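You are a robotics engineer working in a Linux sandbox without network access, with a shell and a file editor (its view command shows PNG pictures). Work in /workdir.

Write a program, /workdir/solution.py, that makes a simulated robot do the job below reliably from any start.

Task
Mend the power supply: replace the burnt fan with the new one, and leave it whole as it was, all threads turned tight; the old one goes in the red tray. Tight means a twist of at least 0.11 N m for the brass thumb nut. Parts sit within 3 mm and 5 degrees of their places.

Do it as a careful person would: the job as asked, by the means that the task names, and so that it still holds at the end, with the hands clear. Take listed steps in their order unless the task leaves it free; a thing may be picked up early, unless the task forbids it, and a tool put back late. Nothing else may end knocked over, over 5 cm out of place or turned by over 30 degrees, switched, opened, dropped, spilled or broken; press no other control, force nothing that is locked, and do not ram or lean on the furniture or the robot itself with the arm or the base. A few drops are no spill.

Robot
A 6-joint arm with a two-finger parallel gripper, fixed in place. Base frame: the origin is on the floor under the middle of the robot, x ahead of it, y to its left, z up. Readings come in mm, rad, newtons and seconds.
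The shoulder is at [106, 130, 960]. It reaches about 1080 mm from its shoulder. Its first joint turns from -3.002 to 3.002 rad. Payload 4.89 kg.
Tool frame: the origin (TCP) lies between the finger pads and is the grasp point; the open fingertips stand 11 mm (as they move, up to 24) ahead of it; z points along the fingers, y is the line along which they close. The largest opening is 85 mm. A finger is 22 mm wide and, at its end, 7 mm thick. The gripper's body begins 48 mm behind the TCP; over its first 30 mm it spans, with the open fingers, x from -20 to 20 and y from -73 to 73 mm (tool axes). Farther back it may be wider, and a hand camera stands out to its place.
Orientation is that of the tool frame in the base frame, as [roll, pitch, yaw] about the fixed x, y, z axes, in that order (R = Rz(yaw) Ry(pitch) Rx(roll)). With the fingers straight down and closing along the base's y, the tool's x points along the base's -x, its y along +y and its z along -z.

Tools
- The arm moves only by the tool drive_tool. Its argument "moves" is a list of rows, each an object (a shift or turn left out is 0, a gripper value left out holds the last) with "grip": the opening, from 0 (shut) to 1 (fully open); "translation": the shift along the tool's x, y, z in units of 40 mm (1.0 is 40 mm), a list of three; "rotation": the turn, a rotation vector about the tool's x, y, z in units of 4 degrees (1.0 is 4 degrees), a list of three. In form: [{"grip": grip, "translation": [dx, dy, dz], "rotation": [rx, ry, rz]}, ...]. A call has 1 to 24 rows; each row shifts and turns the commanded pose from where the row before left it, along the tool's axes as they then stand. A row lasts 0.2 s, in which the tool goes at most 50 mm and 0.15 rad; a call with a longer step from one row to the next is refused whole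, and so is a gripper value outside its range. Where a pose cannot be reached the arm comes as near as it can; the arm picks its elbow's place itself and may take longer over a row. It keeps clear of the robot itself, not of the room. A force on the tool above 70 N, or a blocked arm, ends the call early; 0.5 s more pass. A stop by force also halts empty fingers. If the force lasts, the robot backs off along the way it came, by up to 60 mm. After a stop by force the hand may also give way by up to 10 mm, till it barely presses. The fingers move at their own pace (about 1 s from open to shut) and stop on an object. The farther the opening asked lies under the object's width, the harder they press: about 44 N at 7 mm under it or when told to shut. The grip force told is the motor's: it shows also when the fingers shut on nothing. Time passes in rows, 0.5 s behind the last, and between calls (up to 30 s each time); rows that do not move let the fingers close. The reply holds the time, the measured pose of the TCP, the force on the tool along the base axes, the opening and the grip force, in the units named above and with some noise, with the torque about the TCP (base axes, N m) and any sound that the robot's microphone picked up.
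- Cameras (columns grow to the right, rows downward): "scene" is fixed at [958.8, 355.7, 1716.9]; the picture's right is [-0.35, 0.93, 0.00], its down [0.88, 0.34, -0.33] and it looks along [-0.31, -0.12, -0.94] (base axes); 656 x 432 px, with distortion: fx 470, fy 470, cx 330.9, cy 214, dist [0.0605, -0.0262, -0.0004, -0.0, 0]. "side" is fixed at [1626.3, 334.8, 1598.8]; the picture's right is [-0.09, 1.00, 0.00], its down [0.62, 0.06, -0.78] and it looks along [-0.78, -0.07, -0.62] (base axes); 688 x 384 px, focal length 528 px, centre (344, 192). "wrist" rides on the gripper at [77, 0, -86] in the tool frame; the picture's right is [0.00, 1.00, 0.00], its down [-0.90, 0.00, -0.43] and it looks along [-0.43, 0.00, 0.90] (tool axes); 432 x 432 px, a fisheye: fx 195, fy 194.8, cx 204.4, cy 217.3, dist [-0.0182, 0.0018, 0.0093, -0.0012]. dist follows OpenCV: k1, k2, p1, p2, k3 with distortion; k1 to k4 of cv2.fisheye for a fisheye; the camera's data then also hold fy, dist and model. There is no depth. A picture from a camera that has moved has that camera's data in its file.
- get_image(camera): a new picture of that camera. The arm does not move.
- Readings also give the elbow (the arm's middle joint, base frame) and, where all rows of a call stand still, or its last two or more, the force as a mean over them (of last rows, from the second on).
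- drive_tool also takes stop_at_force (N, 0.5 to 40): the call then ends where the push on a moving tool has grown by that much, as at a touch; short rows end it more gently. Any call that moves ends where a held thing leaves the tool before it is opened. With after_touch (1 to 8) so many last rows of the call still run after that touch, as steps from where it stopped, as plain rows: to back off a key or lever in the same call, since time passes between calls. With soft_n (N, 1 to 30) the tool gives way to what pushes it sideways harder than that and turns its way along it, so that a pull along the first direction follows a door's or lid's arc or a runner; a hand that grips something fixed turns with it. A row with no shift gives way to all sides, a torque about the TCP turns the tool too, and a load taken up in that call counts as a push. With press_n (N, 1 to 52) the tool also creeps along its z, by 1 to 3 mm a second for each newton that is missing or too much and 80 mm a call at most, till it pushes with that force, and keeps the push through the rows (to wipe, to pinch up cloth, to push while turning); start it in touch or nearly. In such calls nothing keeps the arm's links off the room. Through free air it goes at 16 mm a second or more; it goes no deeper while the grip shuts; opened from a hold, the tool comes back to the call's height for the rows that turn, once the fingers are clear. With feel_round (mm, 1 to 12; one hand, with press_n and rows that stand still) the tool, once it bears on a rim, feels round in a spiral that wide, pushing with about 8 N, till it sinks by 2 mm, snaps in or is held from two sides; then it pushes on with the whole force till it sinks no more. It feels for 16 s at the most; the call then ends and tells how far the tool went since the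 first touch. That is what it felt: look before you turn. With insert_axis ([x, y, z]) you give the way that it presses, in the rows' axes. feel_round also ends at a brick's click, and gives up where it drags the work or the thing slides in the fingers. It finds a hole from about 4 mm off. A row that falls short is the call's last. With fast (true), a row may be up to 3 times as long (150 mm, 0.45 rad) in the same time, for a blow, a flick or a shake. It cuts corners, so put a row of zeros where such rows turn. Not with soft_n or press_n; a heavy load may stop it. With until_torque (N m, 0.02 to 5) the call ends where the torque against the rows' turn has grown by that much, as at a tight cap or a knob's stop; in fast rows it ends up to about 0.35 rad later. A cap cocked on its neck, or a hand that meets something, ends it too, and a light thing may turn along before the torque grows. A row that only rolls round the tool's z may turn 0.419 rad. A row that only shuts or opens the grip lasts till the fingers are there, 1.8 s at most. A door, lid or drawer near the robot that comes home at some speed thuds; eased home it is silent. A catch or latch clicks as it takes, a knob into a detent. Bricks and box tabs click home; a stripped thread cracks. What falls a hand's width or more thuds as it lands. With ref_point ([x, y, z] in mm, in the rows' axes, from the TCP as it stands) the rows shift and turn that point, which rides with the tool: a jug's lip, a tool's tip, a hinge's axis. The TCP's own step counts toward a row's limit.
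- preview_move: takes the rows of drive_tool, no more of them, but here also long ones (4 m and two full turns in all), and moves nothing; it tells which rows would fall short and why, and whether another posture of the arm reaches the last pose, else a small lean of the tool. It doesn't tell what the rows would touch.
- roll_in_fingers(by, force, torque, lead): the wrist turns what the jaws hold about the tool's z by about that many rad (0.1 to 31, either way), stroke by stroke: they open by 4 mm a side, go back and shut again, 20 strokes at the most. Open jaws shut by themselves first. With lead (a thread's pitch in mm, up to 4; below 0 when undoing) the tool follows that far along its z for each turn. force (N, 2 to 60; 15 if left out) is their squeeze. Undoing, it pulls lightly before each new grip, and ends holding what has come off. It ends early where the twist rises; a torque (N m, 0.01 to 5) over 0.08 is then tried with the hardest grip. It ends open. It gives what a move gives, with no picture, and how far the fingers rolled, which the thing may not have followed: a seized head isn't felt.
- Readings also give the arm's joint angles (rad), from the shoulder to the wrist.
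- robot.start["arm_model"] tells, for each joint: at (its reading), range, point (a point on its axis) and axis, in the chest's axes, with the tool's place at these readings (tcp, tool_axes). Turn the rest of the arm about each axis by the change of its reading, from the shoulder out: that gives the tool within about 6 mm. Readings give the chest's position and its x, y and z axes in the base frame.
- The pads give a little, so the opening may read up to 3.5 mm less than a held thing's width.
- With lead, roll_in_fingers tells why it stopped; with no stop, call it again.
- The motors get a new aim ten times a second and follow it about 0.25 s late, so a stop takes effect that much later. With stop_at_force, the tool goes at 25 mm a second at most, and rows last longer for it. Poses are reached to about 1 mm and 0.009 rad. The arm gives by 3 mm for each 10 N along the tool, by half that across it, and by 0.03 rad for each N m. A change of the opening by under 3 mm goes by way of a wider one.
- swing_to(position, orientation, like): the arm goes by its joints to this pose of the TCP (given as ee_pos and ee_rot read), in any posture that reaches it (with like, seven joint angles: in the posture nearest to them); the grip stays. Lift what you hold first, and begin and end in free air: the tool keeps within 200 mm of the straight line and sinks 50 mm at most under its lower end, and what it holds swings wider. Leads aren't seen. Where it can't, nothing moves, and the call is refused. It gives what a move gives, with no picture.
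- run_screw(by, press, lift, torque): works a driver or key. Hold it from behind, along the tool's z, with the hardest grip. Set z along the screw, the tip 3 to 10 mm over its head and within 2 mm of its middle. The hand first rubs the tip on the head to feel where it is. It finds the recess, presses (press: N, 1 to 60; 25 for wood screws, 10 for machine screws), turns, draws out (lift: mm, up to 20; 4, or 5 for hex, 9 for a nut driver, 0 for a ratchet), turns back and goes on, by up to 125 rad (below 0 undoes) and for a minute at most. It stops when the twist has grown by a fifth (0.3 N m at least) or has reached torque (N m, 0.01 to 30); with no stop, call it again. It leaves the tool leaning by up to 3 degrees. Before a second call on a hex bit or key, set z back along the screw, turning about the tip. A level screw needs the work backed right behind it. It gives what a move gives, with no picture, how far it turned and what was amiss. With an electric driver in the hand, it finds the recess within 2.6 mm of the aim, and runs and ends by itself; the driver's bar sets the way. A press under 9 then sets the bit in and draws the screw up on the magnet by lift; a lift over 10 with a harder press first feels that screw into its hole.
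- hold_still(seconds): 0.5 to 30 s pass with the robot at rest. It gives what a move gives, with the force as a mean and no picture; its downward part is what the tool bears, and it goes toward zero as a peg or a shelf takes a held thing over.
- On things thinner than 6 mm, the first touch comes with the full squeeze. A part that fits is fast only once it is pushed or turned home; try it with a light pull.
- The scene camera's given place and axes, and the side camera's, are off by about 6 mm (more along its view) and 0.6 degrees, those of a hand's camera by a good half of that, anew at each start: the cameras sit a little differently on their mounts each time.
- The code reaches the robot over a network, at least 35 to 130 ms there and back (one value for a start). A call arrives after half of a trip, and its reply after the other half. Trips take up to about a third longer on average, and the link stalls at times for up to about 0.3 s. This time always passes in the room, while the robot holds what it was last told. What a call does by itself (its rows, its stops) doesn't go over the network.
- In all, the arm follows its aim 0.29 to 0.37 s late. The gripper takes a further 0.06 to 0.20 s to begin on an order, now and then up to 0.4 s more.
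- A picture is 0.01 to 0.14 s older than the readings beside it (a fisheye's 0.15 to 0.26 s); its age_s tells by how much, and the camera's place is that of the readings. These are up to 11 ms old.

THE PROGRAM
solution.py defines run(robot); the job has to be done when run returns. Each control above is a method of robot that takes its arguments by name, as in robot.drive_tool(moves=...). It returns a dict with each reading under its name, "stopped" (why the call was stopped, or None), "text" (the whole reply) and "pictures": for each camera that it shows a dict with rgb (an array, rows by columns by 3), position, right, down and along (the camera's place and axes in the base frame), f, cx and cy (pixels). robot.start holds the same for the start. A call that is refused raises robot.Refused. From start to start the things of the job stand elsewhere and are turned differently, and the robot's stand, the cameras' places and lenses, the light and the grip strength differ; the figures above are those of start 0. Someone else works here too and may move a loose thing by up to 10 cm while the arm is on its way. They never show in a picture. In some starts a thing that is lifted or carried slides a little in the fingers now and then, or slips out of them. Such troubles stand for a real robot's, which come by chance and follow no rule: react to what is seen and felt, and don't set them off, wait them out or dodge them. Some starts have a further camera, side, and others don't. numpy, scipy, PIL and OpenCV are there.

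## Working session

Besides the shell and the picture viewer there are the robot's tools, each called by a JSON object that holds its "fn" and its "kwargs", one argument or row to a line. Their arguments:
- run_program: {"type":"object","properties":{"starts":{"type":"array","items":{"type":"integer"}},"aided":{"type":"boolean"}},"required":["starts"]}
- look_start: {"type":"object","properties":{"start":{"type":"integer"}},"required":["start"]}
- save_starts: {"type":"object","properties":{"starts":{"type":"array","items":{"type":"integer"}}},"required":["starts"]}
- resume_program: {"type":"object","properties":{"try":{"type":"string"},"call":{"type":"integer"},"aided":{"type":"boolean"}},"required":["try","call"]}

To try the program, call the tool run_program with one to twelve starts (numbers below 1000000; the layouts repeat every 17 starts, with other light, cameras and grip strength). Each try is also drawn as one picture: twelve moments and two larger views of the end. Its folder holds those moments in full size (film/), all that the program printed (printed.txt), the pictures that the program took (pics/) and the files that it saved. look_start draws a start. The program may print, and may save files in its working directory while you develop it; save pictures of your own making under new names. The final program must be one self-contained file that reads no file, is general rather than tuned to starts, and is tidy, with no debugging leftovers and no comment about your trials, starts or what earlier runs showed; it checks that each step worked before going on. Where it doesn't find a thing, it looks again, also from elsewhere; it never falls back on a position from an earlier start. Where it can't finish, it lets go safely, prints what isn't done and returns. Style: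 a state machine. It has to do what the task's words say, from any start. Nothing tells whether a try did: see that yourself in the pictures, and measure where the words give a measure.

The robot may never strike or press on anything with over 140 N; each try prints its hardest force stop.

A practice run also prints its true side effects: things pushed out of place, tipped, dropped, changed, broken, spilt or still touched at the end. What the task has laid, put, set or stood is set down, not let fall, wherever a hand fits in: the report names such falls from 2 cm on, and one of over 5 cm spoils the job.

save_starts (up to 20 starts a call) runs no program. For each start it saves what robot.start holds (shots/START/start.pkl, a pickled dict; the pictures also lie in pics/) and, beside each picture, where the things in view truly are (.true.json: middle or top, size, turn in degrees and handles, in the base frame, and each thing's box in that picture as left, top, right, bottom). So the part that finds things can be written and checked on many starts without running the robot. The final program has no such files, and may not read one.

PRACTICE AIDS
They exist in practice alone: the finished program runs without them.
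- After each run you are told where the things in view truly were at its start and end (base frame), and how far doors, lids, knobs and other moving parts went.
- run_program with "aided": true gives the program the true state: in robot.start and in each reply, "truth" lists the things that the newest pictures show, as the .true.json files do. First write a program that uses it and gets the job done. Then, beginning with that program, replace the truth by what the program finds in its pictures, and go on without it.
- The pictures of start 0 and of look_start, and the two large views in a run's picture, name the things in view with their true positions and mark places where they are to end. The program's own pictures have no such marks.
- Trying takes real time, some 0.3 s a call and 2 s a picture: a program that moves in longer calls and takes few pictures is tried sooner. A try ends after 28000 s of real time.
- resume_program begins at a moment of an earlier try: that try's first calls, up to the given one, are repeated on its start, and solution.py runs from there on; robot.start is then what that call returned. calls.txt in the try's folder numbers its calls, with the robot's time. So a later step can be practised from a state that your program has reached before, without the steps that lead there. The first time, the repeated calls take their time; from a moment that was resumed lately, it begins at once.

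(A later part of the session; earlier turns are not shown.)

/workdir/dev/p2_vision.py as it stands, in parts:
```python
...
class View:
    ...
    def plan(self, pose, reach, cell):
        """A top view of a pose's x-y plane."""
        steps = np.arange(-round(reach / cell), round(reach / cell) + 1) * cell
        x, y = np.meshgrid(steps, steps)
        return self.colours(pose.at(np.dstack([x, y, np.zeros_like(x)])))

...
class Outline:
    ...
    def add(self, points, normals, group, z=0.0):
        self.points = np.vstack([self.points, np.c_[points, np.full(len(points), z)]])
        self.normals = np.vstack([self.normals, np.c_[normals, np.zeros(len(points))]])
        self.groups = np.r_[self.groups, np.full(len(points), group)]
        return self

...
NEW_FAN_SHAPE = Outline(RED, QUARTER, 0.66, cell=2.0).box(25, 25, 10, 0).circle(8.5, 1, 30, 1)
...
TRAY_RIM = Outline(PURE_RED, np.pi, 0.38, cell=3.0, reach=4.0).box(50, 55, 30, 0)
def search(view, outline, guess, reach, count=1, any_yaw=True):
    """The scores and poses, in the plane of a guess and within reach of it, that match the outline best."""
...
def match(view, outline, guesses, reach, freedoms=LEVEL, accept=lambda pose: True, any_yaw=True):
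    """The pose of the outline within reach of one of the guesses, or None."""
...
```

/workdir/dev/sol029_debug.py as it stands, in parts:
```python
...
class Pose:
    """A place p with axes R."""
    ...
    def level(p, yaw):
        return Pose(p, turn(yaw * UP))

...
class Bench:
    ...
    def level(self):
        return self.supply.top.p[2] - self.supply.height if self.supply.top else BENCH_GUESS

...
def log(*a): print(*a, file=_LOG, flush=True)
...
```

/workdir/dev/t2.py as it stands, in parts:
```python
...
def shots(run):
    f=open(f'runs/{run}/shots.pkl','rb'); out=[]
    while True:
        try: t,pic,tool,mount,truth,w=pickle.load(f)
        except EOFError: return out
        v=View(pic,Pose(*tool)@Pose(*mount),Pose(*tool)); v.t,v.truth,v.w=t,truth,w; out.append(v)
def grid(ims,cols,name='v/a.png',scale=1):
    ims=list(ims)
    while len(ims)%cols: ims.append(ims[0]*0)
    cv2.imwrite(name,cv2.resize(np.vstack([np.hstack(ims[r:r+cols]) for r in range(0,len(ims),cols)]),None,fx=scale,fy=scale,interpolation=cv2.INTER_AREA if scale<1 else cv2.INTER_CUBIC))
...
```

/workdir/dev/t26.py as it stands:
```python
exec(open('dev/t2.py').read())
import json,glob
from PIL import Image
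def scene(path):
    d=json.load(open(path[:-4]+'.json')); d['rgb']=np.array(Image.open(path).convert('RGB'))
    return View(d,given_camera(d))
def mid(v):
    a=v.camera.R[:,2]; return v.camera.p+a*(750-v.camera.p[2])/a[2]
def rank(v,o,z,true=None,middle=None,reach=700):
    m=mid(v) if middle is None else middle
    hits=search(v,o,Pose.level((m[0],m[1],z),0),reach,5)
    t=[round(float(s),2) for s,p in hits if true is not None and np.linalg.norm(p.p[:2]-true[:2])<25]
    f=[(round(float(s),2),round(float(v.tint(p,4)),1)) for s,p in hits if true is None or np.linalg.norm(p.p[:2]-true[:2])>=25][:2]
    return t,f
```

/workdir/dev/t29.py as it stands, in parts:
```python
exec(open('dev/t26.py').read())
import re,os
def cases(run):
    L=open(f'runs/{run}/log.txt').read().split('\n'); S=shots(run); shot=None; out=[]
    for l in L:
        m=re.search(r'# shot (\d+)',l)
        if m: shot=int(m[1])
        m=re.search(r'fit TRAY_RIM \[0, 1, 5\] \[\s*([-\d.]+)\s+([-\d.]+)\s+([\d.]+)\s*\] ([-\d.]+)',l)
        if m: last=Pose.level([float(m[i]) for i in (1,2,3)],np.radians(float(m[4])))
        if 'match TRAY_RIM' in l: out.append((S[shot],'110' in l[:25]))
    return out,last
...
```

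```bash
cd /workdir; ls runs/031_start58/pics | grep png | tr '\n' ' '; cat > /tmp/a.py <<'E'
exec(open('dev/t26.py').read())
ims=[]
for s in range(52,64):
    f=sorted(glob.glob(f'runs/031_start{s}/pics/*wrist.png'))[-1]
    im=cv2.imread(f)[70:330,75:335].copy(); im=cv2.resize(im,(320,320),interpolation=cv2.INTER_CUBIC); cv2.putText(im,str(s),(4,16),0,0.6,(0,255,255),2); ims.append(im)
grid(ims,4)
E
python3 /tmp/a.py
```

```text
000_scene.png 000_side.png 000_wrist.png 001_scene.png 005_wrist.png 010_wrist.png 013_wrist.png 017_wrist.png 020_wrist.png 024_wrist.png 027_wrist.png 032_wrist.png 035_wrist.png 063_wrist.png 067_wrist.png 075_wrist.png 078_wrist.png 105_wrist.png 109_wrist.png 116_wrist.png 120_wrist.png 129_wrist.png 132_wrist.png 140_wrist.png 143_wrist.png 146_wrist.png 154_wrist.png 157_wrist.png 165_wrist.png 168_wrist.png 171_wrist.png 185_wrist.png 188_wrist.png 192_wrist.png 201_wrist.png 204_wrist.png 233_wrist.png 236_wrist.png 239_wrist.png 248_wrist.png 251_wrist.png 285_wrist.png 288_wrist.png 291_wrist.png 306_wrist.png 309_wrist.png 350_wrist.png 353_wrist.png 356_wrist.png 364_wrist.png 367_wrist.png 409_wrist.png 412_wrist.png 415_wrist.png 
```

View /workdir/v/a.png

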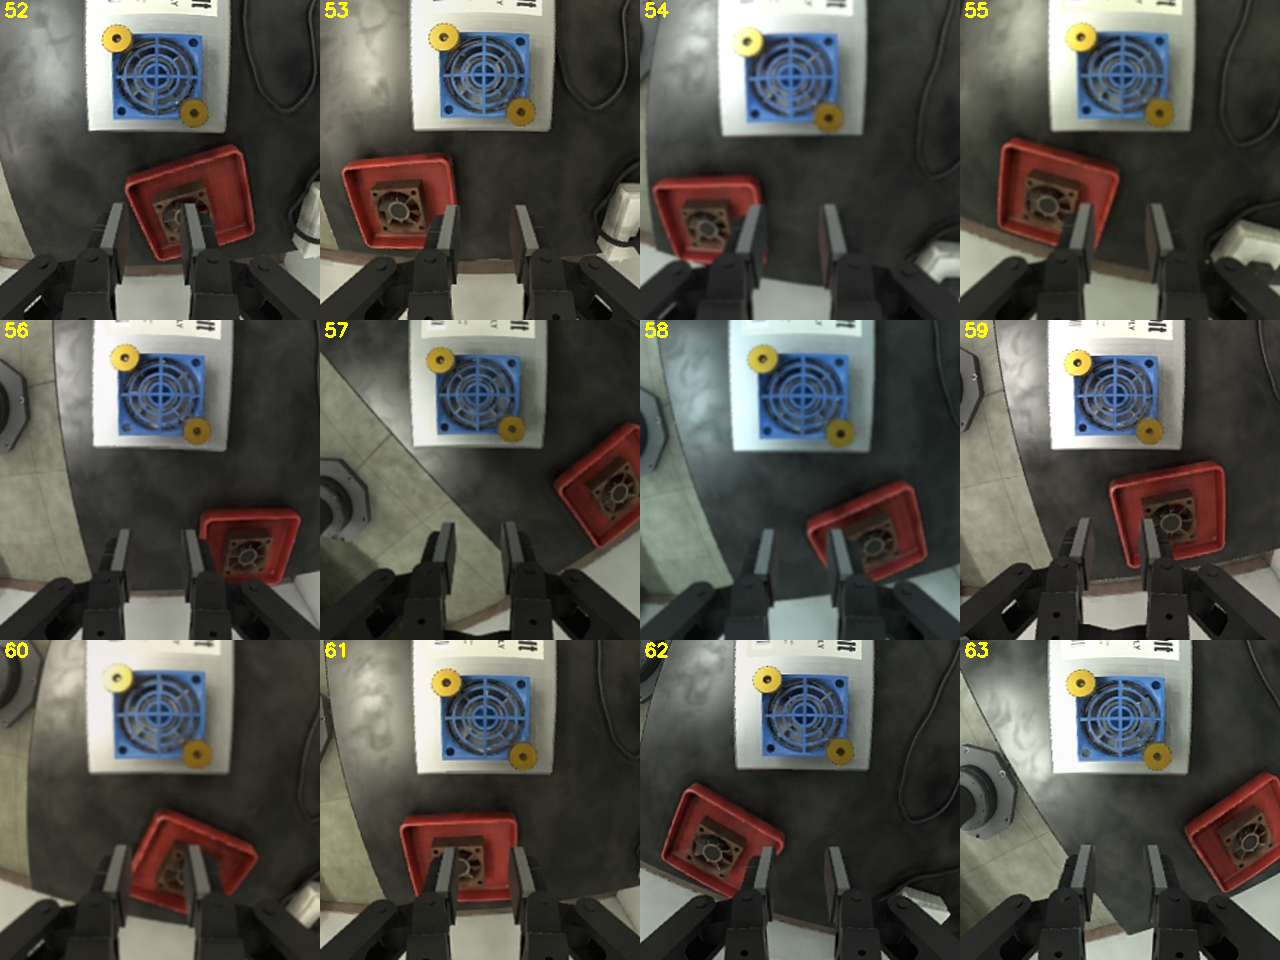

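```bash
cd /workdir && ls runs/031_start52/pics | grep png | sed -n 18,30p | tr '\n' ' '; cat > /tmp/a.py <<'E'
exec(open('dev/t26.py').read())
def P(s,n):
    im=cv2.imread(f'runs/031_start{s}/pics/{n:03d}_wrist.png'); cv2.putText(im,f'{s}:{n}',(4,16),0,0.6,(0,255,255),2); return im
f=[int(p.split('/')[-1][:3]) for p in sorted(glob.glob('runs/031_start52/pics/*wrist.png'))]
grid([P(58,157),P(58,168),P(58,171)]+[P(52,n) for n in f[18:21]],3)
ims=[]
import re
for s in (40,41,42,43,44,46):
  run=f'029_start{s}'; L=open(f'runs/{run}/log.txt').read().split('\n'); S=shots(run); seen=set()
  for l in L:
    m=re.search(r'# shot (\d+)',l)
    if m: shot=int(m[1])
    m=re.search(r'fit (NEW|OLD)_FAN_FACE \[0, 1, 5\] \[\s*([-\d.]+)\s+([-\d.]+)\s+([\d.]+)\s*\] ([-\d.]+)',l)
    if m and float(m[4])>800 and m[1] not in seen:
        seen.add(m[1]); p=Pose.level([float(m[i]) for i in (2,3,4)],np.radians(float(m[5])))
        im=S[shot].plan(p,32,0.2)[::-1,:,::-1]; im=np.clip(im*250/np.percentile(im,99),0,255).astype(np.uint8)[:320,:320].copy(); cv2.putText(im,f'{s} {m[1]} {m[5]}',(4,16),0,0.6,(0,255,255),2); ims.append(im)
grid(ims,4,'v/b.png')
E
python3 /tmp/a.py
```

```text
106_wrist.png 110_wrist.png 117_wrist.png 121_wrist.png 129_wrist.png 132_wrist.png 140_wrist.png 143_wrist.png 146_wrist.png 154_wrist.png 158_wrist.png 165_wrist.png 168_wrist.png 
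```

View /workdir/v/a.png

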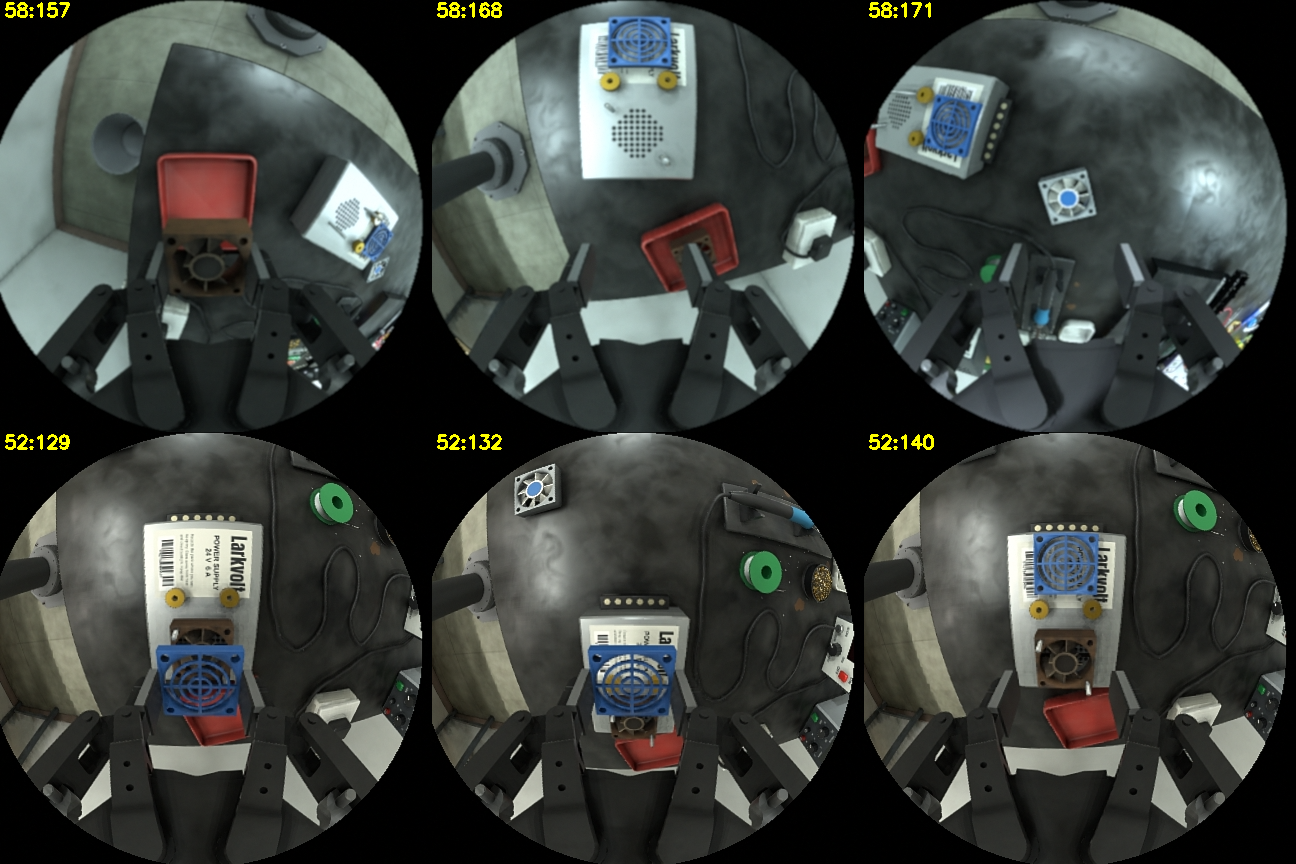

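View /workdir/v/b.png

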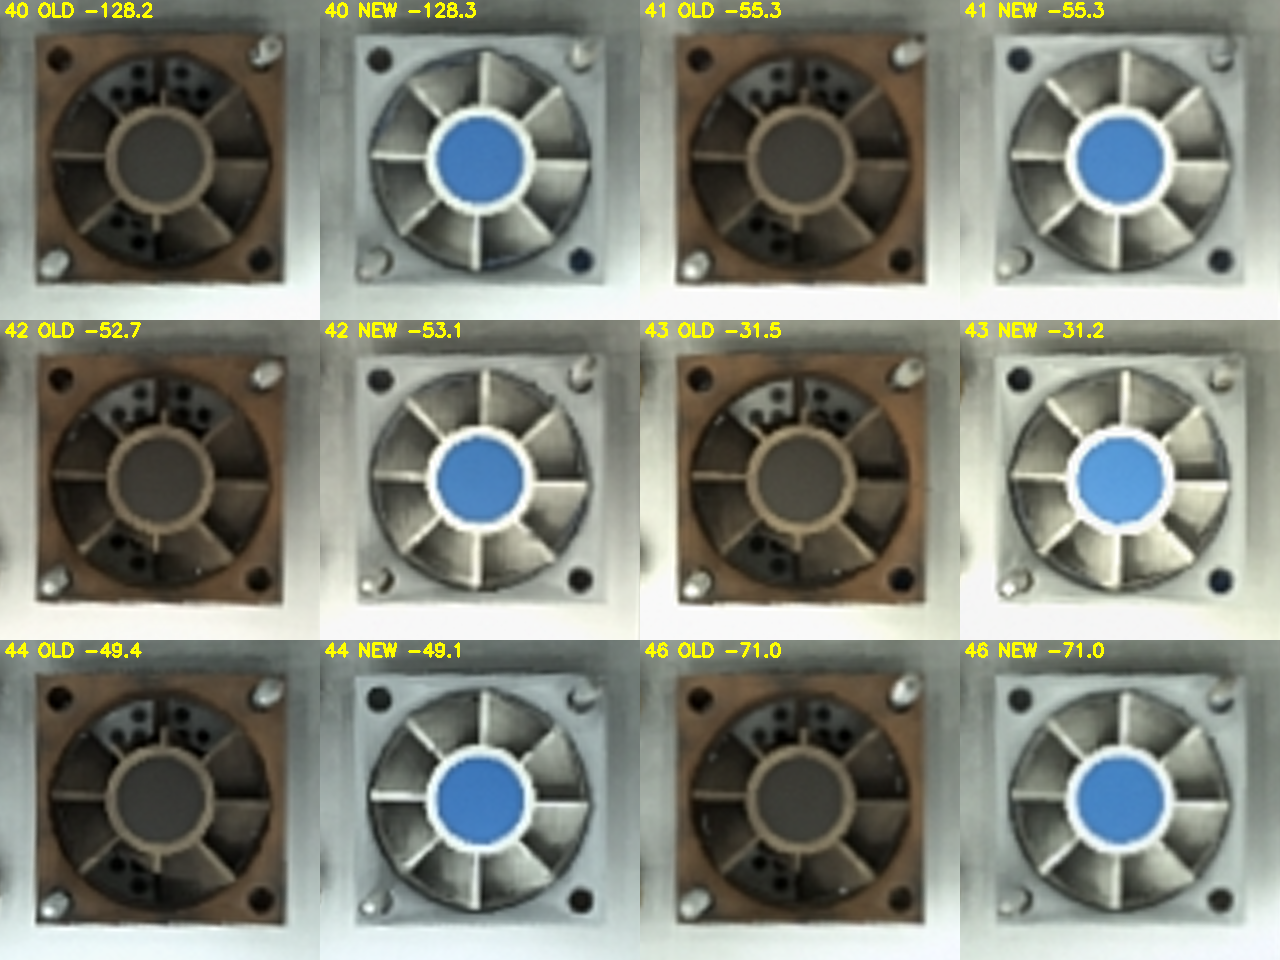

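```bash
cd /workdir && cat > /tmp/a.py <<'E'
exec(open('dev/t26.py').read())
def P(s,n):
    im=cv2.imread(f'runs/031_start{s}/pics/{n:03d}_wrist.png'); cv2.putText(im,f'{s}:{n}',(4,16),0,0.6,(0,255,255),2); return im
grid([P(58,171),P(58,188),P(58,192)]+[P(52,n) for n in (143,158,165)],3)
for s,ns in ((58,(171,188,192)),(52,(143,154,158,165))):
    for n in ns:
        v=scene(f'runs/031_start{s}/pics/{n:03d}_wrist.png'); m=mid(v)
        if s==58: h=search(v,NEW_FAN_SHAPE,Pose.level((527,734,770),0),200)[0]; print(s,n,round(float(h[0]),2),h[1].p,np.degrees(h[1].yaw).round(), v.camera.p)
        else:
            g=Pose.level((855,419,772),np.radians(-29)); h=search(v,TRAY_RIM,g,110)[0]; p=match(v,TRAY_RIM,[g],110); print(s,n,round(float(h[0]),2),h[1].p,p and p.p,p and np.degrees(p.yaw).round(),v.camera.p)
E
python3 /tmp/a.py; sed -n 168,180p runs/031_start58/calls.txt
```

```text
58 171 0.94 [527. 736. 770.] -17.0 [489.4 675.7 965. ]
58 188 0.93 [465. 774. 770.] -21.0 [ 486.8  669.8 1033.2]
58 192 0.94 [465. 774. 770.] -21.0 [431.  705.3 965.8]
52 143 0.65 [855. 419. 772.] [852.31 420.62 772.  ] -119.0 [774.7 371.5 965. ]
52 154 0.3 [833.75 393.05 772.  ] None None [692.2 544.4 965.3]
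52 158 0.57 [851.81 407.05 772.  ] [853.67 412.01 772.  ] -29.0 [814.5 349.6 964.4]
52 165 0.6 [855. 419. 772.] [852.62 421.03 772.  ] -119.0 [782.  371.5 964.6]
168 611.6 s drive_tool
169 612.5 s drive_tool
170 612.5 s get_image
171 621.3 s drive_tool
172 624.4 s drive_tool
173 629.1 s drive_tool
174 630.0 s drive_tool
175 632.1 s drive_tool
176 637.0 s drive_tool
177 637.9 s drive_tool
178 638.0 s get_image
179 641.2 s drive_tool
180 642.0 s drive_tool
```

View /workdir/v/a.png

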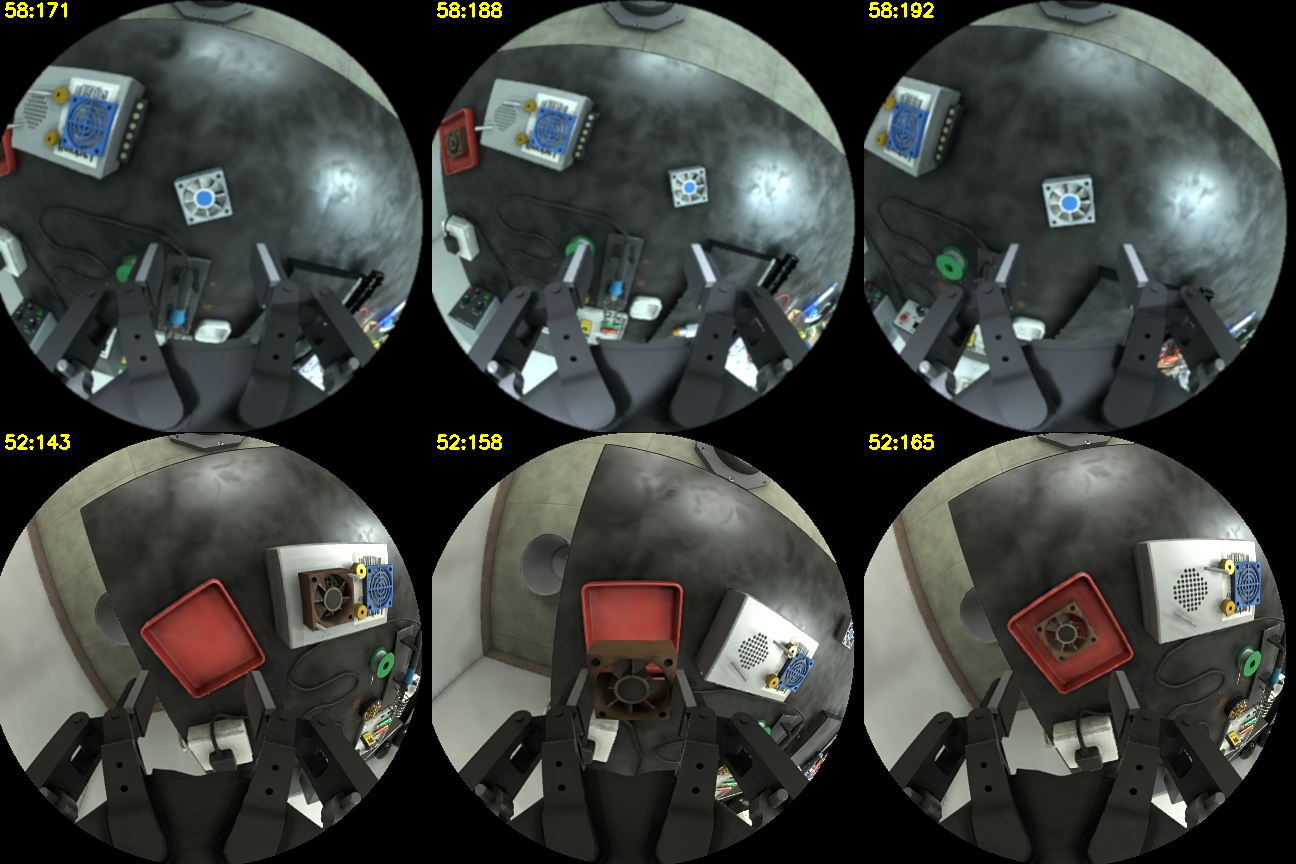

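```bash
cd /workdir && grep -lE "slipped|Slipped|no longer in the fingers|left the tool" runs/0*/printed.txt runs/0*/log.txt 2>/dev/null | cut -d/ -f2 | sort -u | tr '\n' ' '; echo; for r in 014 018; do grep -HE "Slipped" runs/${r}_*/log.txt | cut -c1-120; done
```

```text
005_start0 007_start3 013_start7 014_start1 014_start15 018_start23 018_start32 021_start32 026_start32 
runs/014_start1/log.txt:SETBACK fit new fan 560.9 Slipped('the part slipped out of the fingers') ['fit', 'take', 'lift',
runs/014_start15/log.txt:SETBACK fit new fan 866.6 Slipped('the part slipped out of the fingers') ['fit', 'locate_stack'
runs/018_start23/log.txt:SETBACK fit new fan 599.9 Slipped('the part slipped out of the fingers') ['fit', 'take', 'lift'
runs/018_start23/log.txt:SETBACK fit new fan 633.2 Slipped('the part slipped out of the fingers') ['fit', 'locate_stack'
runs/018_start32/log.txt:SETBACK fit fan guard 678.2 Slipped('the part slipped out of the fingers') ['fit', 'locate_stac
```

{"fn": "run_program", "kwargs": {
  "starts": [1,2,3,7,8,15,23,32,64,65,66,67]
}}

```text
start 1: the program ran to its end; ended at 1155 s after 368 calls; force stops 0; side effects: none; picture: runs/032_start1/film.png
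truly, at the start (base frame, mm): power supply module middle [717.0, 519.0, 791.0], turned -48.0 degrees; new fan middle [497.0, 603.0, 760.0], turned -44.0 degrees; blue fan guard middle [745.0, 488.0, 822.0], turned -48.0 degrees; brass thumb nut middle [717.0, 490.0, 832.0], turned -48.0 degrees; brass thumb nut middle [773.0, 487.0, 832.0], turned -48.0 degrees; burnt fan middle [745.0, 488.0, 808.0], turned -48.0 degrees; red tray top [855.0, 419.0, 754.0], turned -29.0 degrees
truly, at the end (base frame, mm): power supply module middle [718.0, 517.0, 791.0], turned -47.0 degrees; new fan middle [747.0, 486.0, 808.0], turned -137.0 degrees; blue fan guard middle [747.0, 486.0, 822.0], turned -47.0 degrees; brass thumb nut middle [718.0, 488.0, 832.0], turned 99.0 degrees; brass thumb nut middle [775.0, 486.0, 832.0], turned 96.0 degrees; burnt fan middle [855.0, 417.0, 764.0], turned 61.0 degrees; red tray top [855.0, 419.0, 754.0], turned -29.0 degrees; red tray middle [855.0, 419.0, 761.0], turned -29.0 degrees; soldering station plug middle [997.0, 523.0, 792.0], turned -45.0 degrees; iron cord middle [822.0, 650.0, 755.0]; soldering station cord middle [969.0, 599.0, 765.0]; solder reel middle [752.0, 713.0, 761.0], turned 45.0 degrees; soldering iron middle [723.0, 787.0, 789.0], turned 45.0 degrees; station power switch middle [979.0, 747.0, 809.0], turned to -12.0 degrees (shut -12.0, open 12.0); brass wool tip cleaner middle [826.0, 786.0, 763.0], turned -45.0 degrees; temperature dial middle [953.0, 768.0, 774.0], turned to -125.0 degrees (shut -125.0, open 125.0)
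truly, parts that move: station power switch turns from -12 (shut) to 12 (open) degrees: -12 at the start, -12 to -12 on the way, -12 at the end; temperature dial turns from -125 (shut) to 125 (open) degrees: -125 at the start, -125 to -125 on the way, -125 at the end
Done; the nuts bore 0.17 and 0.17 N m.

start 2: the program ran to its end; ended at 1160 s after 403 calls; force stops 0; side effects: none; picture: runs/032_start2/film.png
truly, at the start (base frame, mm): power supply module middle [659.0, 522.0, 791.0], turned -44.0 degrees; new fan middle [566.0, 644.0, 760.0], turned -134.0 degrees; blue fan guard middle [689.0, 493.0, 822.0], turned -44.0 degrees; brass thumb nut middle [661.0, 492.0, 832.0], turned -44.0 degrees; brass thumb nut middle [717.0, 493.0, 832.0], turned -44.0 degrees; burnt fan middle [689.0, 493.0, 808.0], turned -44.0 degrees; red tray top [722.0, 349.0, 754.0], turned -41.0 degrees
truly, at the end (base frame, mm): power supply module middle [660.0, 522.0, 791.0], turned -44.0 degrees; new fan middle [689.0, 493.0, 808.0], turned 135.0 degrees; blue fan guard middle [690.0, 492.0, 822.0], turned -44.0 degrees; brass thumb nut middle [661.0, 492.0, 832.0], turned 95.0 degrees; brass thumb nut middle [718.0, 493.0, 832.0], turned 94.0 degrees; burnt fan middle [720.0, 348.0, 764.0], turned 49.0 degrees; red tray top [722.0, 349.0, 754.0], turned -41.0 degrees; red tray middle [722.0, 349.0, 761.0], turned -41.0 degrees; soldering station plug middle [926.0, 523.0, 792.0], turned -45.0 degrees; iron cord middle [751.0, 650.0, 755.0]; soldering station cord middle [898.0, 599.0, 765.0]; solder reel middle [681.0, 713.0, 761.0], turned 45.0 degrees; station power switch middle [908.0, 747.0, 809.0], turned to -12.0 degrees (shut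 -12.0, open 12.0); soldering iron middle [652.0, 787.0, 789.0], turned 45.0 degrees; brass wool tip cleaner middle [755.0, 786.0, 763.0], turned -45.0 degrees; temperature dial middle [882.0, 768.0, 774.0], turned to -125.0 degrees (shut -125.0, open 125.0)
truly, parts that move: temperature dial turns from -125 (shut) to 125 (open) degrees: -125 at the start, -125 to -125 on the way, -125 at the end; station power switch turns from -12 (shut) to 12 (open) degrees: -12 at the start, -12 to -12 on the way, -12 at the end
Done; the nuts bore 0.20 and 0.17 N m.

start 3: the program ran to its end; ended at 1199 s after 381 calls; force stops 0; side effects: none; picture: runs/032_start3/film.png
truly, at the start (base frame, mm): power supply module middle [591.0, 567.0, 791.0], turned -31.0 degrees; new fan middle [404.0, 730.0, 760.0], turned 124.0 degrees; blue fan guard middle [628.0, 545.0, 822.0], turned -31.0 degrees; brass thumb nut middle [600.0, 538.0, 832.0], turned -31.0 degrees; brass thumb nut middle [655.0, 552.0, 832.0], turned -31.0 degrees; burnt fan middle [628.0, 545.0, 808.0], turned -31.0 degrees; red tray top [702.0, 398.0, 754.0], turned -30.0 degrees
truly, at the end (base frame, mm): power supply module middle [592.0, 565.0, 791.0], turned -31.0 degrees; new fan middle [627.0, 544.0, 808.0], turned 59.0 degrees; blue fan guard middle [628.0, 544.0, 822.0], turned -32.0 degrees; brass thumb nut middle [600.0, 537.0, 832.0], turned 39.0 degrees; brass thumb nut middle [655.0, 550.0, 832.0], turned 113.0 degrees; burnt fan middle [700.0, 397.0, 764.0], turned 60.0 degrees; red tray top [702.0, 398.0, 754.0], turned -30.0 degrees; red tray middle [702.0, 398.0, 761.0], turned -30.0 degrees; soldering station plug middle [926.0, 594.0, 792.0],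 turned -45.0 degrees; iron cord middle [751.0, 720.0, 755.0]; soldering station cord middle [898.0, 669.0, 765.0]; solder reel middle [681.0, 783.0, 761.0], turned 45.0 degrees; soldering iron middle [652.0, 857.0, 789.0], turned 45.0 degrees; brass wool tip cleaner middle [755.0, 857.0, 763.0], turned -45.0 degrees; station power switch middle [908.0, 817.0, 809.0], turned to -12.0 degrees (shut -12.0, open 12.0); iron stand middle [660.0, 865.0, 779.0], turned -45.0 degrees
truly, parts that move: station power switch turns from -12 (shut) to 12 (open) degrees: -12 at the start, -12 to -12 on the way, -12 at the end; temperature dial turns from -125 (shut) to 125 (open) degrees: -125 at the start, -125 to -125 on the way, -125 at the end
Done; the nuts bore 0.17 and 0.17 N m.

start 7: the program ran to its end; ended at 1119 s after 370 calls; force stops 0; side effects: none; picture: runs/032_start7/film.png
truly, at the start (base frame, mm): power supply module middle [592.0, 570.0, 791.0], turned -55.0 degrees; new fan middle [527.0, 734.0, 760.0], turned -108.0 degrees; blue fan guard middle [616.0, 536.0, 822.0], turned -55.0 degrees; brass thumb nut middle [588.0, 541.0, 832.0], turned -55.0 degrees; brass thumb nut middle [644.0, 531.0, 832.0], turned -55.0 degrees; burnt fan middle [616.0, 536.0, 808.0], turned -55.0 degrees; red tray top [759.0, 459.0, 754.0], turned -29.0 degrees
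truly, at the end (base frame, mm): power supply module middle [592.0, 569.0, 791.0], turned -56.0 degrees; new fan middle [616.0, 534.0, 808.0], turned 124.0 degrees; blue fan guard middle [616.0, 534.0, 822.0], turned -56.0 degrees; brass thumb nut middle [588.0, 539.0, 832.0], turned 88.0 degrees; brass thumb nut middle [643.0, 529.0, 832.0], turned 86.0 degrees; burnt fan middle [757.0, 458.0, 764.0], turned 60.0 degrees; red tray top [759.0, 459.0, 754.0], turned -29.0 degrees; red tray middle [759.0, 459.0, 761.0], turned -29.0 degrees; soldering station plug middle [926.0, 594.0, 792.0], turned -45.0 degrees; iron cord middle [751.0, 721.0, 755.0]; solder reel middle [681.0, 784.0, 761.0], turned 45.0 degrees; soldering station cord middle [898.0, 670.0, 765.0]; soldering iron middle [652.0, 858.0, 789.0], turned 45.0 degrees; iron stand middle [660.0, 866.0, 779.0], turned -45.0 degrees; brass wool tip cleaner middle [755.0, 857.0, 763.0], turned -45.0 degrees
truly, parts that move: station power switch turns from -12 (shut) to 12 (open) degrees: -12 at the start, -12 to -12 on the way, -12 at the end; temperature dial turns from -125 (shut) to 125 (open) degrees: -125 at the start, -125 to -125 on the way, -125 at the end
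Done; the nuts bore 0.18 and 0.18 N m.

start 8: the program ran to its end; ended at 1194 s after 390 calls; force stops 0; side effects: none; picture: runs/032_start8/film.png
truly, at the start (base frame, mm): power supply module middle [706.0, 430.0, 791.0], turned -54.0 degrees; new fan middle [486.0, 627.0, 760.0], turned 84.0 degrees; blue fan guard middle [731.0, 396.0, 822.0], turned -54.0 degrees; brass thumb nut middle [703.0, 400.0, 832.0], turned -54.0 degrees; brass thumb nut middle [759.0, 392.0, 832.0], turned -54.0 degrees; burnt fan middle [731.0, 396.0, 808.0], turned -54.0 degrees; red tray top [847.0, 335.0, 754.0], turned -42.0 degrees
truly, at the end (base frame, mm): power supply module middle [707.0, 429.0, 791.0], turned -53.0 degrees; new fan middle [732.0, 395.0, 808.0], turned -53.0 degrees; blue fan guard middle [733.0, 395.0, 822.0], turned -53.0 degrees; brass thumb nut middle [704.0, 399.0, 832.0], turned 91.0 degrees; brass thumb nut middle [760.0, 391.0, 832.0], turned 92.0 degrees; burnt fan middle [846.0, 333.0, 764.0], turned 49.0 degrees; red tray top [847.0, 335.0, 754.0], turned -42.0 degrees; red tray middle [847.0, 335.0, 761.0], turned -42.0 degrees; soldering station plug middle [1032.0, 488.0, 792.0], turned -45.0 degrees; iron cord middle [857.0, 615.0, 755.0]; soldering station cord middle [1004.0, 564.0, 765.0]; solder reel middle [787.0, 677.0, 761.0], turned 45.0 degrees; soldering iron middle [758.0, 752.0, 789.0], turned 45.0 degrees
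truly, parts that move: top grey drawer unit drawer slides from 0 (shut) to 455 (open) mm: 0 at the start, 0 to 0 on the way, 0 at the end; station power switch turns from -12 (shut) to 12 (open) degrees: -12 at the start, -12 to -12 on the way, -12 at the end; temperature dial turns from -125 (shut) to 125 (open) degrees: -125 at the start, -125 to -125 on the way, -125 at the end
Done; the nuts bore 0.19 and 0.18 N m.

start 15: the program ran to its end; ended at 978 s after 335 calls; force stops 0; side effects: none; picture: runs/032_start15/film.png
truly, at the start (base frame, mm): power supply module middle [572.0, 597.0, 791.0], turned -6.0 degrees; new fan middle [431.0, 795.0, 760.0], turned 61.0 degrees; blue fan guard middle [614.0, 593.0, 822.0], turned -6.0 degrees; brass thumb nut middle [592.0, 575.0, 832.0], turned -6.0 degrees; brass thumb nut middle [636.0, 611.0, 832.0], turned -6.0 degrees; burnt fan middle [614.0, 593.0, 808.0], turned -6.0 degrees; red tray top [722.0, 488.0, 754.0], turned -41.0 degrees
truly, at the end (base frame, mm): power supply module middle [573.0, 597.0, 791.0], turned -6.0 degrees; new fan middle [588.0, 679.0, 775.0], turned -98.0 degrees; blue fan guard middle [532.0, 601.0, 802.0], turned -6.0 degrees; brass thumb nut middle [569.0, 575.0, 804.0], turned 174.0 degrees; brass thumb nut middle [575.0, 619.0, 804.0], turned 173.0 degrees; burnt fan middle [722.0, 485.0, 764.0], turned 49.0 degrees; red tray top [722.0, 488.0, 754.0], turned -41.0 degrees; solder reel middle [646.0, 819.0, 761.0], turned 45.0 degrees; iron cord middle [716.0, 756.0, 755.0]; soldering iron middle [617.0, 893.0, 789.0], turned 45.0 degrees; red tray middle [722.0, 488.0, 761.0], turned -41.0 degrees; iron stand middle [625.0, 901.0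, 779.0], turned -45.0 degrees; brass wool tip cleaner middle [720.0, 892.0, 763.0], turned -45.0 degrees; soldering station cord middle [863.0, 705.0, 765.0]; soldering station plug middle [891.0, 629.0, 792.0], turned -45.0 degrees; station power switch middle [873.0, 853.0, 809.0], turned to -12.0 degrees (shut -12.0, open 12.0)
truly, parts that move: station power switch turns from -12 (shut) to 12 (open) degrees: -12 at the start, -12 to -12 on the way, -12 at the end; top grey drawer unit drawer slides from 0 (shut) to 455 (open) mm: 0 at the start, 0 to 0 on the way, 0 at the end; temperature dial turns from -125 (shut) to 125 (open) degrees: -125 at the start, -125 to -125 on the way, -125 at the end
FIT: the part slipped out of the fingers
FIT: something was in the way
FIT: something was in the way
FIT: something was in the way
FIT: something was in the way
FIT: something was in the way
FIT: something was in the way
FIT: something was in the way
FIT: something was in the way
FIT: something was in the way
Not done: the new fan is not fitted; the fan guard is not fitted; the outer thumb nut is not fitted; the inner thumb nut is not fitted.

start 23: the program ran to its end; ended at 1224 s after 409 calls; force stops 0; side effects: none; picture: runs/032_start23/film.png
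truly, at the start (base frame, mm): power supply module middle [908.0, -87.0, 791.0], turned -128.0 degrees; new fan middle [939.0, 168.0, 760.0], turned 42.0 degrees; blue fan guard middle [882.0, -120.0, 822.0], turned -128.0 degrees; brass thumb nut middle [878.0, -92.0, 832.0], turned -128.0 degrees; brass thumb nut middle [885.0, -148.0, 832.0], turned -128.0 degrees; burnt fan middle [882.0, -120.0, 808.0], turned -128.0 degrees; red tray top [939.0, -278.0, 754.0], turned -87.0 degrees
truly, at the end (base frame, mm): power supply module middle [907.0, -88.0, 791.0], turned -128.0 degrees; new fan middle [881.0, -123.0, 808.0], turned -128.0 degrees; blue fan guard middle [881.0, -122.0, 822.0], turned -128.0 degrees; brass thumb nut middle [877.0, -93.0, 832.0], turned 21.0 degrees; brass thumb nut middle [885.0, -150.0, 832.0], turned 16.0 degrees; burnt fan middle [938.0, -279.0, 764.0], turned 3.0 degrees; red tray top [939.0, -278.0, 754.0], turned -87.0 degrees; red tray middle [939.0, -278.0, 761.0], turned -87.0 degrees; iron cord middle [1140.0, -72.0, 755.0]; soldering station plug middle [1175.0, -285.0, 792.0], turned -90.0 degrees; solder reel middle [1136.0, 22.0, 761.0], turned 0.0 degrees; soldering station cord middle [1208.0, -212.0, 765.0]; soldering iron middle [1168.0, 95.0, 789.0], turned 0.0 degrees
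truly, parts that move: station power switch turns from -12 (shut) to 12 (open) degrees: -12 at the start, -12 to -12 on the way, -12 at the end; top grey drawer unit drawer slides from 0 (shut) to 455 (open) mm: 0 at the start, 0 to 0 on the way, 0 at the end; temperature dial turns from -125 (shut) to 125 (open) degrees: -125 at the start, -125 to -125 on the way, -125 at the end
Done; the nuts bore 0.18 and 0.17 N m.

start 32: the program ran to its end; ended at 1267 s after 418 calls; force stops 0; side effects: none; picture: runs/032_start32/film.png
truly, at the start (base frame, mm): power supply module middle [572.0, 597.0, 791.0], turned -6.0 degrees; new fan middle [431.0, 795.0, 760.0], turned 61.0 degrees; blue fan guard middle [614.0, 593.0, 822.0], turned -6.0 degrees; brass thumb nut middle [592.0, 575.0, 832.0], turned -6.0 degrees; brass thumb nut middle [636.0, 611.0, 832.0], turned -6.0 degrees; burnt fan middle [614.0, 593.0, 808.0], turned -6.0 degrees; red tray top [722.0, 488.0, 754.0], turned -41.0 degrees
truly, at the end (base frame, mm): power supply module middle [573.0, 598.0, 791.0], turned -6.0 degrees; new fan middle [614.0, 594.0, 808.0], turned -5.0 degrees; blue fan guard middle [614.0, 594.0, 822.0], turned -5.0 degrees; brass thumb nut middle [592.0, 576.0, 832.0], turned 137.0 degrees; brass thumb nut middle [636.0, 612.0, 832.0], turned 135.0 degrees; burnt fan middle [721.0, 487.0, 764.0], turned 49.0 degrees; red tray top [722.0, 488.0, 754.0], turned -41.0 degrees; red tray middle [722.0, 488.0, 761.0], turned -41.0 degrees; iron cord middle [716.0, 756.0, 755.0]; soldering station plug middle [891.0, 629.0, 792.0], turned -45.0 degrees; soldering station cord middle [863.0, 705.0, 765.0]; solder reel middle [646.0, 819.0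, 761.0], turned 45.0 degrees; soldering iron middle [617.0, 893.0, 789.0], turned 45.0 degrees; station power switch middle [873.0, 853.0, 809.0], turned to -12.0 degrees (shut -12.0, open 12.0); brass wool tip cleaner middle [720.0, 892.0, 763.0], turned -45.0 degrees; iron stand middle [625.0, 901.0, 779.0], turned -45.0 degrees
truly, parts that move: station power switch turns from -12 (shut) to 12 (open) degrees: -12 at the start, -12 to -12 on the way, -12 at the end; top grey drawer unit drawer slides from 0 (shut) to 455 (open) mm: 0 at the start, 0 to 0 on the way, 0 at the end; temperature dial turns from -125 (shut) to 125 (open) degrees: -125 at the start, -125 to -125 on the way, -125 at the end
FIT: the part slipped out of the fingers
Done; the nuts bore 0.18 and 0.17 N m.

start 64: the program ran to its end; ended at 1141 s after 376 calls; force stops 0; side effects: none; picture: runs/032_start64/film.png
truly, at the start (base frame, mm): power supply module middle [712.0, 498.0, 791.0], turned -25.0 degrees; new fan middle [575.0, 594.0, 760.0], turned 137.0 degrees; blue fan guard middle [751.0, 481.0, 822.0], turned -25.0 degrees; brass thumb nut middle [724.0, 471.0, 832.0], turned -25.0 degrees; brass thumb nut middle [777.0, 491.0, 832.0], turned -25.0 degrees; burnt fan middle [751.0, 481.0, 808.0], turned -25.0 degrees; red tray top [809.0, 344.0, 754.0], turned -57.0 degrees
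truly, at the end (base frame, mm): power supply module middle [712.0, 497.0, 791.0], turned -26.0 degrees; new fan middle [749.0, 480.0, 808.0], turned 64.0 degrees; blue fan guard middle [750.0, 480.0, 822.0], turned -25.0 degrees; brass thumb nut middle [723.0, 470.0, 832.0], turned 119.0 degrees; brass thumb nut middle [777.0, 489.0, 832.0], turned 123.0 degrees; burnt fan middle [807.0, 344.0, 764.0], turned 32.0 degrees; red tray top [809.0, 344.0, 754.0], turned -57.0 degrees; red tray middle [809.0, 344.0, 761.0], turned -57.0 degrees; iron cord middle [857.0, 614.0, 755.0]; soldering station plug middle [1032.0, 488.0, 792.0], turned -45.0 degrees; soldering station cord middle [1004.0, 563.0, 765.0]; solder reel middle [787.0, 677.0, 761.0], turned 45.0 degrees; soldering iron middle [758.0, 751.0, 789.0], turned 45.0 degrees; station power switch middle [1014.0, 711.0, 809.0], turned to -12.0 degrees (shut -12.0, open 12.0); brass wool tip cleaner middle [861.0, 751.0, 763.0], turned -45.0 degrees; iron stand middle [767.0, 759.0, 779.0], turned -45.0 degrees
truly, parts that move: station power switch turns from -12 (shut) to 12 (open) degrees: -12 at the start, -12 to -12 on the way, -12 at the end; top grey drawer unit drawer slides from 0 (shut) to 455 (open) mm: 0 at the start, 0 to 0 on the way, 0 at the end; temperature dial turns from -125 (shut) to 125 (open) degrees: -125 at the start, -125 to -125 on the way, -125 at the end
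Done; the nuts bore 0.18 and 0.18 N m.

start 65: the program ran to its end; ended at 1173 s after 364 calls; force stops 0; side effects: none; picture: runs/032_start65/film.png
truly, at the start (base frame, mm): power supply module middle [641.0, 512.0, 791.0], turned -27.0 degrees; new fan middle [567.0, 420.0, 760.0], turned -136.0 degrees; blue fan guard middle [678.0, 493.0, 822.0], turned -27.0 degrees; brass thumb nut middle [651.0, 484.0, 832.0], turned -27.0 degrees; brass thumb nut middle [705.0, 501.0, 832.0], turned -27.0 degrees; burnt fan middle [678.0, 493.0, 808.0], turned -27.0 degrees; red tray top [823.0, 357.0, 754.0], turned -42.0 degrees
truly, at the end (base frame, mm): power supply module middle [641.0, 511.0, 791.0], turned -28.0 degrees; new fan middle [678.0, 491.0, 808.0], turned 152.0 degrees; blue fan guard middle [678.0, 490.0, 822.0], turned -28.0 degrees; brass thumb nut middle [651.0, 483.0, 832.0], turned 116.0 degrees; brass thumb nut middle [705.0, 500.0, 832.0], turned 112.0 degrees; burnt fan middle [822.0, 355.0, 764.0], turned 48.0 degrees; red tray top [823.0, 357.0, 754.0], turned -42.0 degrees; red tray middle [823.0, 357.0, 761.0], turned -42.0 degrees; iron cord middle [786.0, 615.0, 755.0]; soldering station plug middle [961.0, 488.0, 792.0], turned -45.0 degrees; soldering station cord middle [933.0, 564.0, 765.0]; solder reel middle [717.0, 677.0, 761.0], turned 45.0 degrees; soldering iron middle [687.0, 752.0, 789.0], turned 45.0 degrees; station power switch middle [943.0, 712.0, 809.0], turned to -12.0 degrees (shut -12.0, open 12.0); brass wool tip cleaner middle [790.0, 751.0, 763.0], turned -45.0 degrees; iron stand middle [695.0, 760.0, 779.0], turned -45.0 degrees
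truly, parts that move: station power switch turns from -12 (shut) to 12 (open) degrees: -12 at the start, -12 to -12 on the way, -12 at the end; temperature dial turns from -125 (shut) to 125 (open) degrees: -125 at the start, -125 to -125 on the way, -125 at the end; top grey drawer unit drawer slides from 0 (shut) to 455 (open) mm: 0 at the start, 0 to 0 on the way, 0 at the end
Done; the nuts bore 0.18 and 0.17 N m.

start 66: the program ran to its end; ended at 1210 s after 398 calls; force stops 0; side effects: none; picture: runs/032_start66/film.png
truly, at the start (base frame, mm): power supply module middle [572.0, 597.0, 791.0], turned -6.0 degrees; new fan middle [431.0, 795.0, 760.0], turned 61.0 degrees; blue fan guard middle [614.0, 593.0, 822.0], turned -6.0 degrees; brass thumb nut middle [592.0, 575.0, 832.0], turned -6.0 degrees; brass thumb nut middle [636.0, 611.0, 832.0], turned -6.0 degrees; burnt fan middle [614.0, 593.0, 808.0], turned -6.0 degrees; red tray top [722.0, 488.0, 754.0], turned -41.0 degrees
truly, at the end (base frame, mm): power supply module middle [573.0, 597.0, 791.0], turned -6.0 degrees; new fan middle [615.0, 593.0, 808.0], turned -96.0 degrees; blue fan guard middle [615.0, 593.0, 822.0], turned -7.0 degrees; brass thumb nut middle [593.0, 575.0, 832.0], turned 132.0 degrees; brass thumb nut middle [637.0, 611.0, 832.0], turned 143.0 degrees; burnt fan middle [721.0, 487.0, 764.0], turned 49.0 degrees; red tray top [722.0, 488.0, 754.0], turned -41.0 degrees; red tray middle [722.0, 488.0, 761.0], turned -41.0 degrees; soldering station plug middle [891.0, 629.0, 792.0], turned -45.0 degrees; iron cord middle [716.0, 756.0, 755.0]; soldering station cord middle [863.0, 705.0, 765.0]; solder reel middle [646.0, 819.0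, 761.0], turned 45.0 degrees; soldering iron middle [617.0, 893.0, 789.0], turned 45.0 degrees; station power switch middle [873.0, 853.0, 809.0], turned to -12.0 degrees (shut -12.0, open 12.0); brass wool tip cleaner middle [720.0, 892.0, 763.0], turned -45.0 degrees; temperature dial middle [847.0, 874.0, 774.0], turned to -125.0 degrees (shut -125.0, open 125.0)
truly, parts that move: station power switch turns from -12 (shut) to 12 (open) degrees: -12 at the start, -12 to -12 on the way, -12 at the end; temperature dial turns from -125 (shut) to 125 (open) degrees: -125 at the start, -125 to -125 on the way, -125 at the end
FIT: something was in the way
Done; the nuts bore 0.17 and 0.18 N m.

start 67: the program ran to its end; ended at 1178 s after 371 calls; force stops 0; side effects: none; picture: runs/032_start67/film.png
truly, at the start (base frame, mm): power supply module middle [703.0, 510.0, 791.0], turned -13.0 degrees; new fan middle [655.0, 669.0, 760.0], turned -16.0 degrees; blue fan guard middle [744.0, 500.0, 822.0], turned -13.0 degrees; brass thumb nut middle [720.0, 485.0, 832.0], turned -13.0 degrees; brass thumb nut middle [768.0, 515.0, 832.0], turned -13.0 degrees; burnt fan middle [744.0, 500.0, 808.0], turned -13.0 degrees; red tray top [892.0, 438.0, 754.0], turned -39.0 degrees
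truly, at the end (base frame, mm): power supply module middle [703.0, 510.0, 791.0], turned -14.0 degrees; new fan middle [744.0, 501.0, 808.0], turned -104.0 degrees; blue fan guard middle [744.0, 501.0, 822.0], turned -14.0 degrees; brass thumb nut middle [720.0, 485.0, 832.0], turned 135.0 degrees; brass thumb nut middle [768.0, 515.0, 832.0], turned 134.0 degrees; burnt fan middle [891.0, 435.0, 764.0], turned 51.0 degrees; red tray top [892.0, 437.0, 754.0], turned -39.0 degrees; red tray middle [892.0, 437.0, 761.0], turned -39.0 degrees; soldering station plug middle [1032.0, 559.0, 792.0], turned -45.0 degrees; iron cord middle [857.0, 685.0, 755.0]; soldering station cord middle [1004.0, 634.0, 765.0]; solder reel middle [787.0, 748.0, 761.0], turned 45.0 degrees; soldering iron middle [758.0, 822.0, 789.0], turned 45.0 degrees; station power switch middle [1014.0, 782.0, 809.0], turned to -12.0 degrees (shut -12.0, open 12.0); brass wool tip cleaner middle [861.0, 822.0, 763.0], turned -45.0 degrees; iron stand middle [767.0, 830.0, 779.0], turned -45.0 degrees
truly, parts that move: station power switch turns from -12 (shut) to 12 (open) degrees: -12 at the start, -12 to -12 on the way, -12 at the end; top grey drawer unit drawer slides from 0 (shut) to 455 (open) mm: 0 at the start, 0 to 0 on the way, 0 at the end; temperature dial turns from -125 (shut) to 125 (open) degrees: -125 at the start, -125 to -125 on the way, -125 at the end
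Done; the nuts bore 0.18 and 0.18 N m.
```

```bash
cd /workdir; ls runs/032_start15/pics | grep png | tail -n +23 | tr '\n' ' '; sed -n '160,215p' runs/032_start15/calls.txt | awk '{printf "%s:%s:%s ", $1,$2,substr($4,1,3)}'
```

```text
145_wrist.png 152_wrist.png 156_wrist.png 159_wrist.png 167_wrist.png 170_wrist.png 178_wrist.png 181_wrist.png 184_wrist.png 193_wrist.png 198_wrist.png 201_wrist.png 205_wrist.png 208_wrist.png 217_wrist.png 220_wrist.png 224_wrist.png 228_wrist.png 236_wrist.png 239_wrist.png 243_wrist.png 247_wrist.png 255_wrist.png 258_wrist.png 262_wrist.png 266_wrist.png 274_wrist.png 277_wrist.png 281_wrist.png 285_wrist.png 293_wrist.png 296_wrist.png 300_wrist.png 304_wrist.png 312_wrist.png 315_wrist.png 319_wrist.png 322_wrist.png 331_wrist.png 334_wrist.png 338_wrist.png 341_wrist.png 350_wrist.png 353_wrist.png 357_wrist.png 360_wrist.png 160:582.5:dri 161:583.5:dri 162:583.5:get 163:585.3:dri 164:586.3:dri 165:591.2:dri 166:592.2:dri 167:594.4:dri 168:599.3:dri 169:600.2:dri 170:600.3:get 171:602.8:dri 172:604.1:dri 173:606.3:dri 174:607.2:dri 175:607.3:get 176:609.8:dri 177:610.7:dri 178:610.8:get 179:613.3:dri 180:616.8:dri 181:617.8:dri 182:617.8:get 183:627.8:dri 184:628.8:dri 185:628.9:get 186:630.5:dri 187:635.5:dri 188:639.6:dri 189:640.5:dri 190:644.2:dri 191:647.8:dri 192:648.8:dri 193:648.8:get 194:651.3:dri 195:652.2:dri 196:652.3:get 197:654.6:dri 198:658.4:dri 199:659.3:dri 200:659.4:get 201:669.9:dri 202:670.9:dri 203:670.9:get 204:671.9:dri 205:677.1:dri 206:681.2:dri 207:682.2:dri 208:685.9:dri 209:689.5:dri 210:690.4:dri 211:690.5:get 212:693.0:dri 213:693.9:dri 214:694.0:get 215:696.4:dri 
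```

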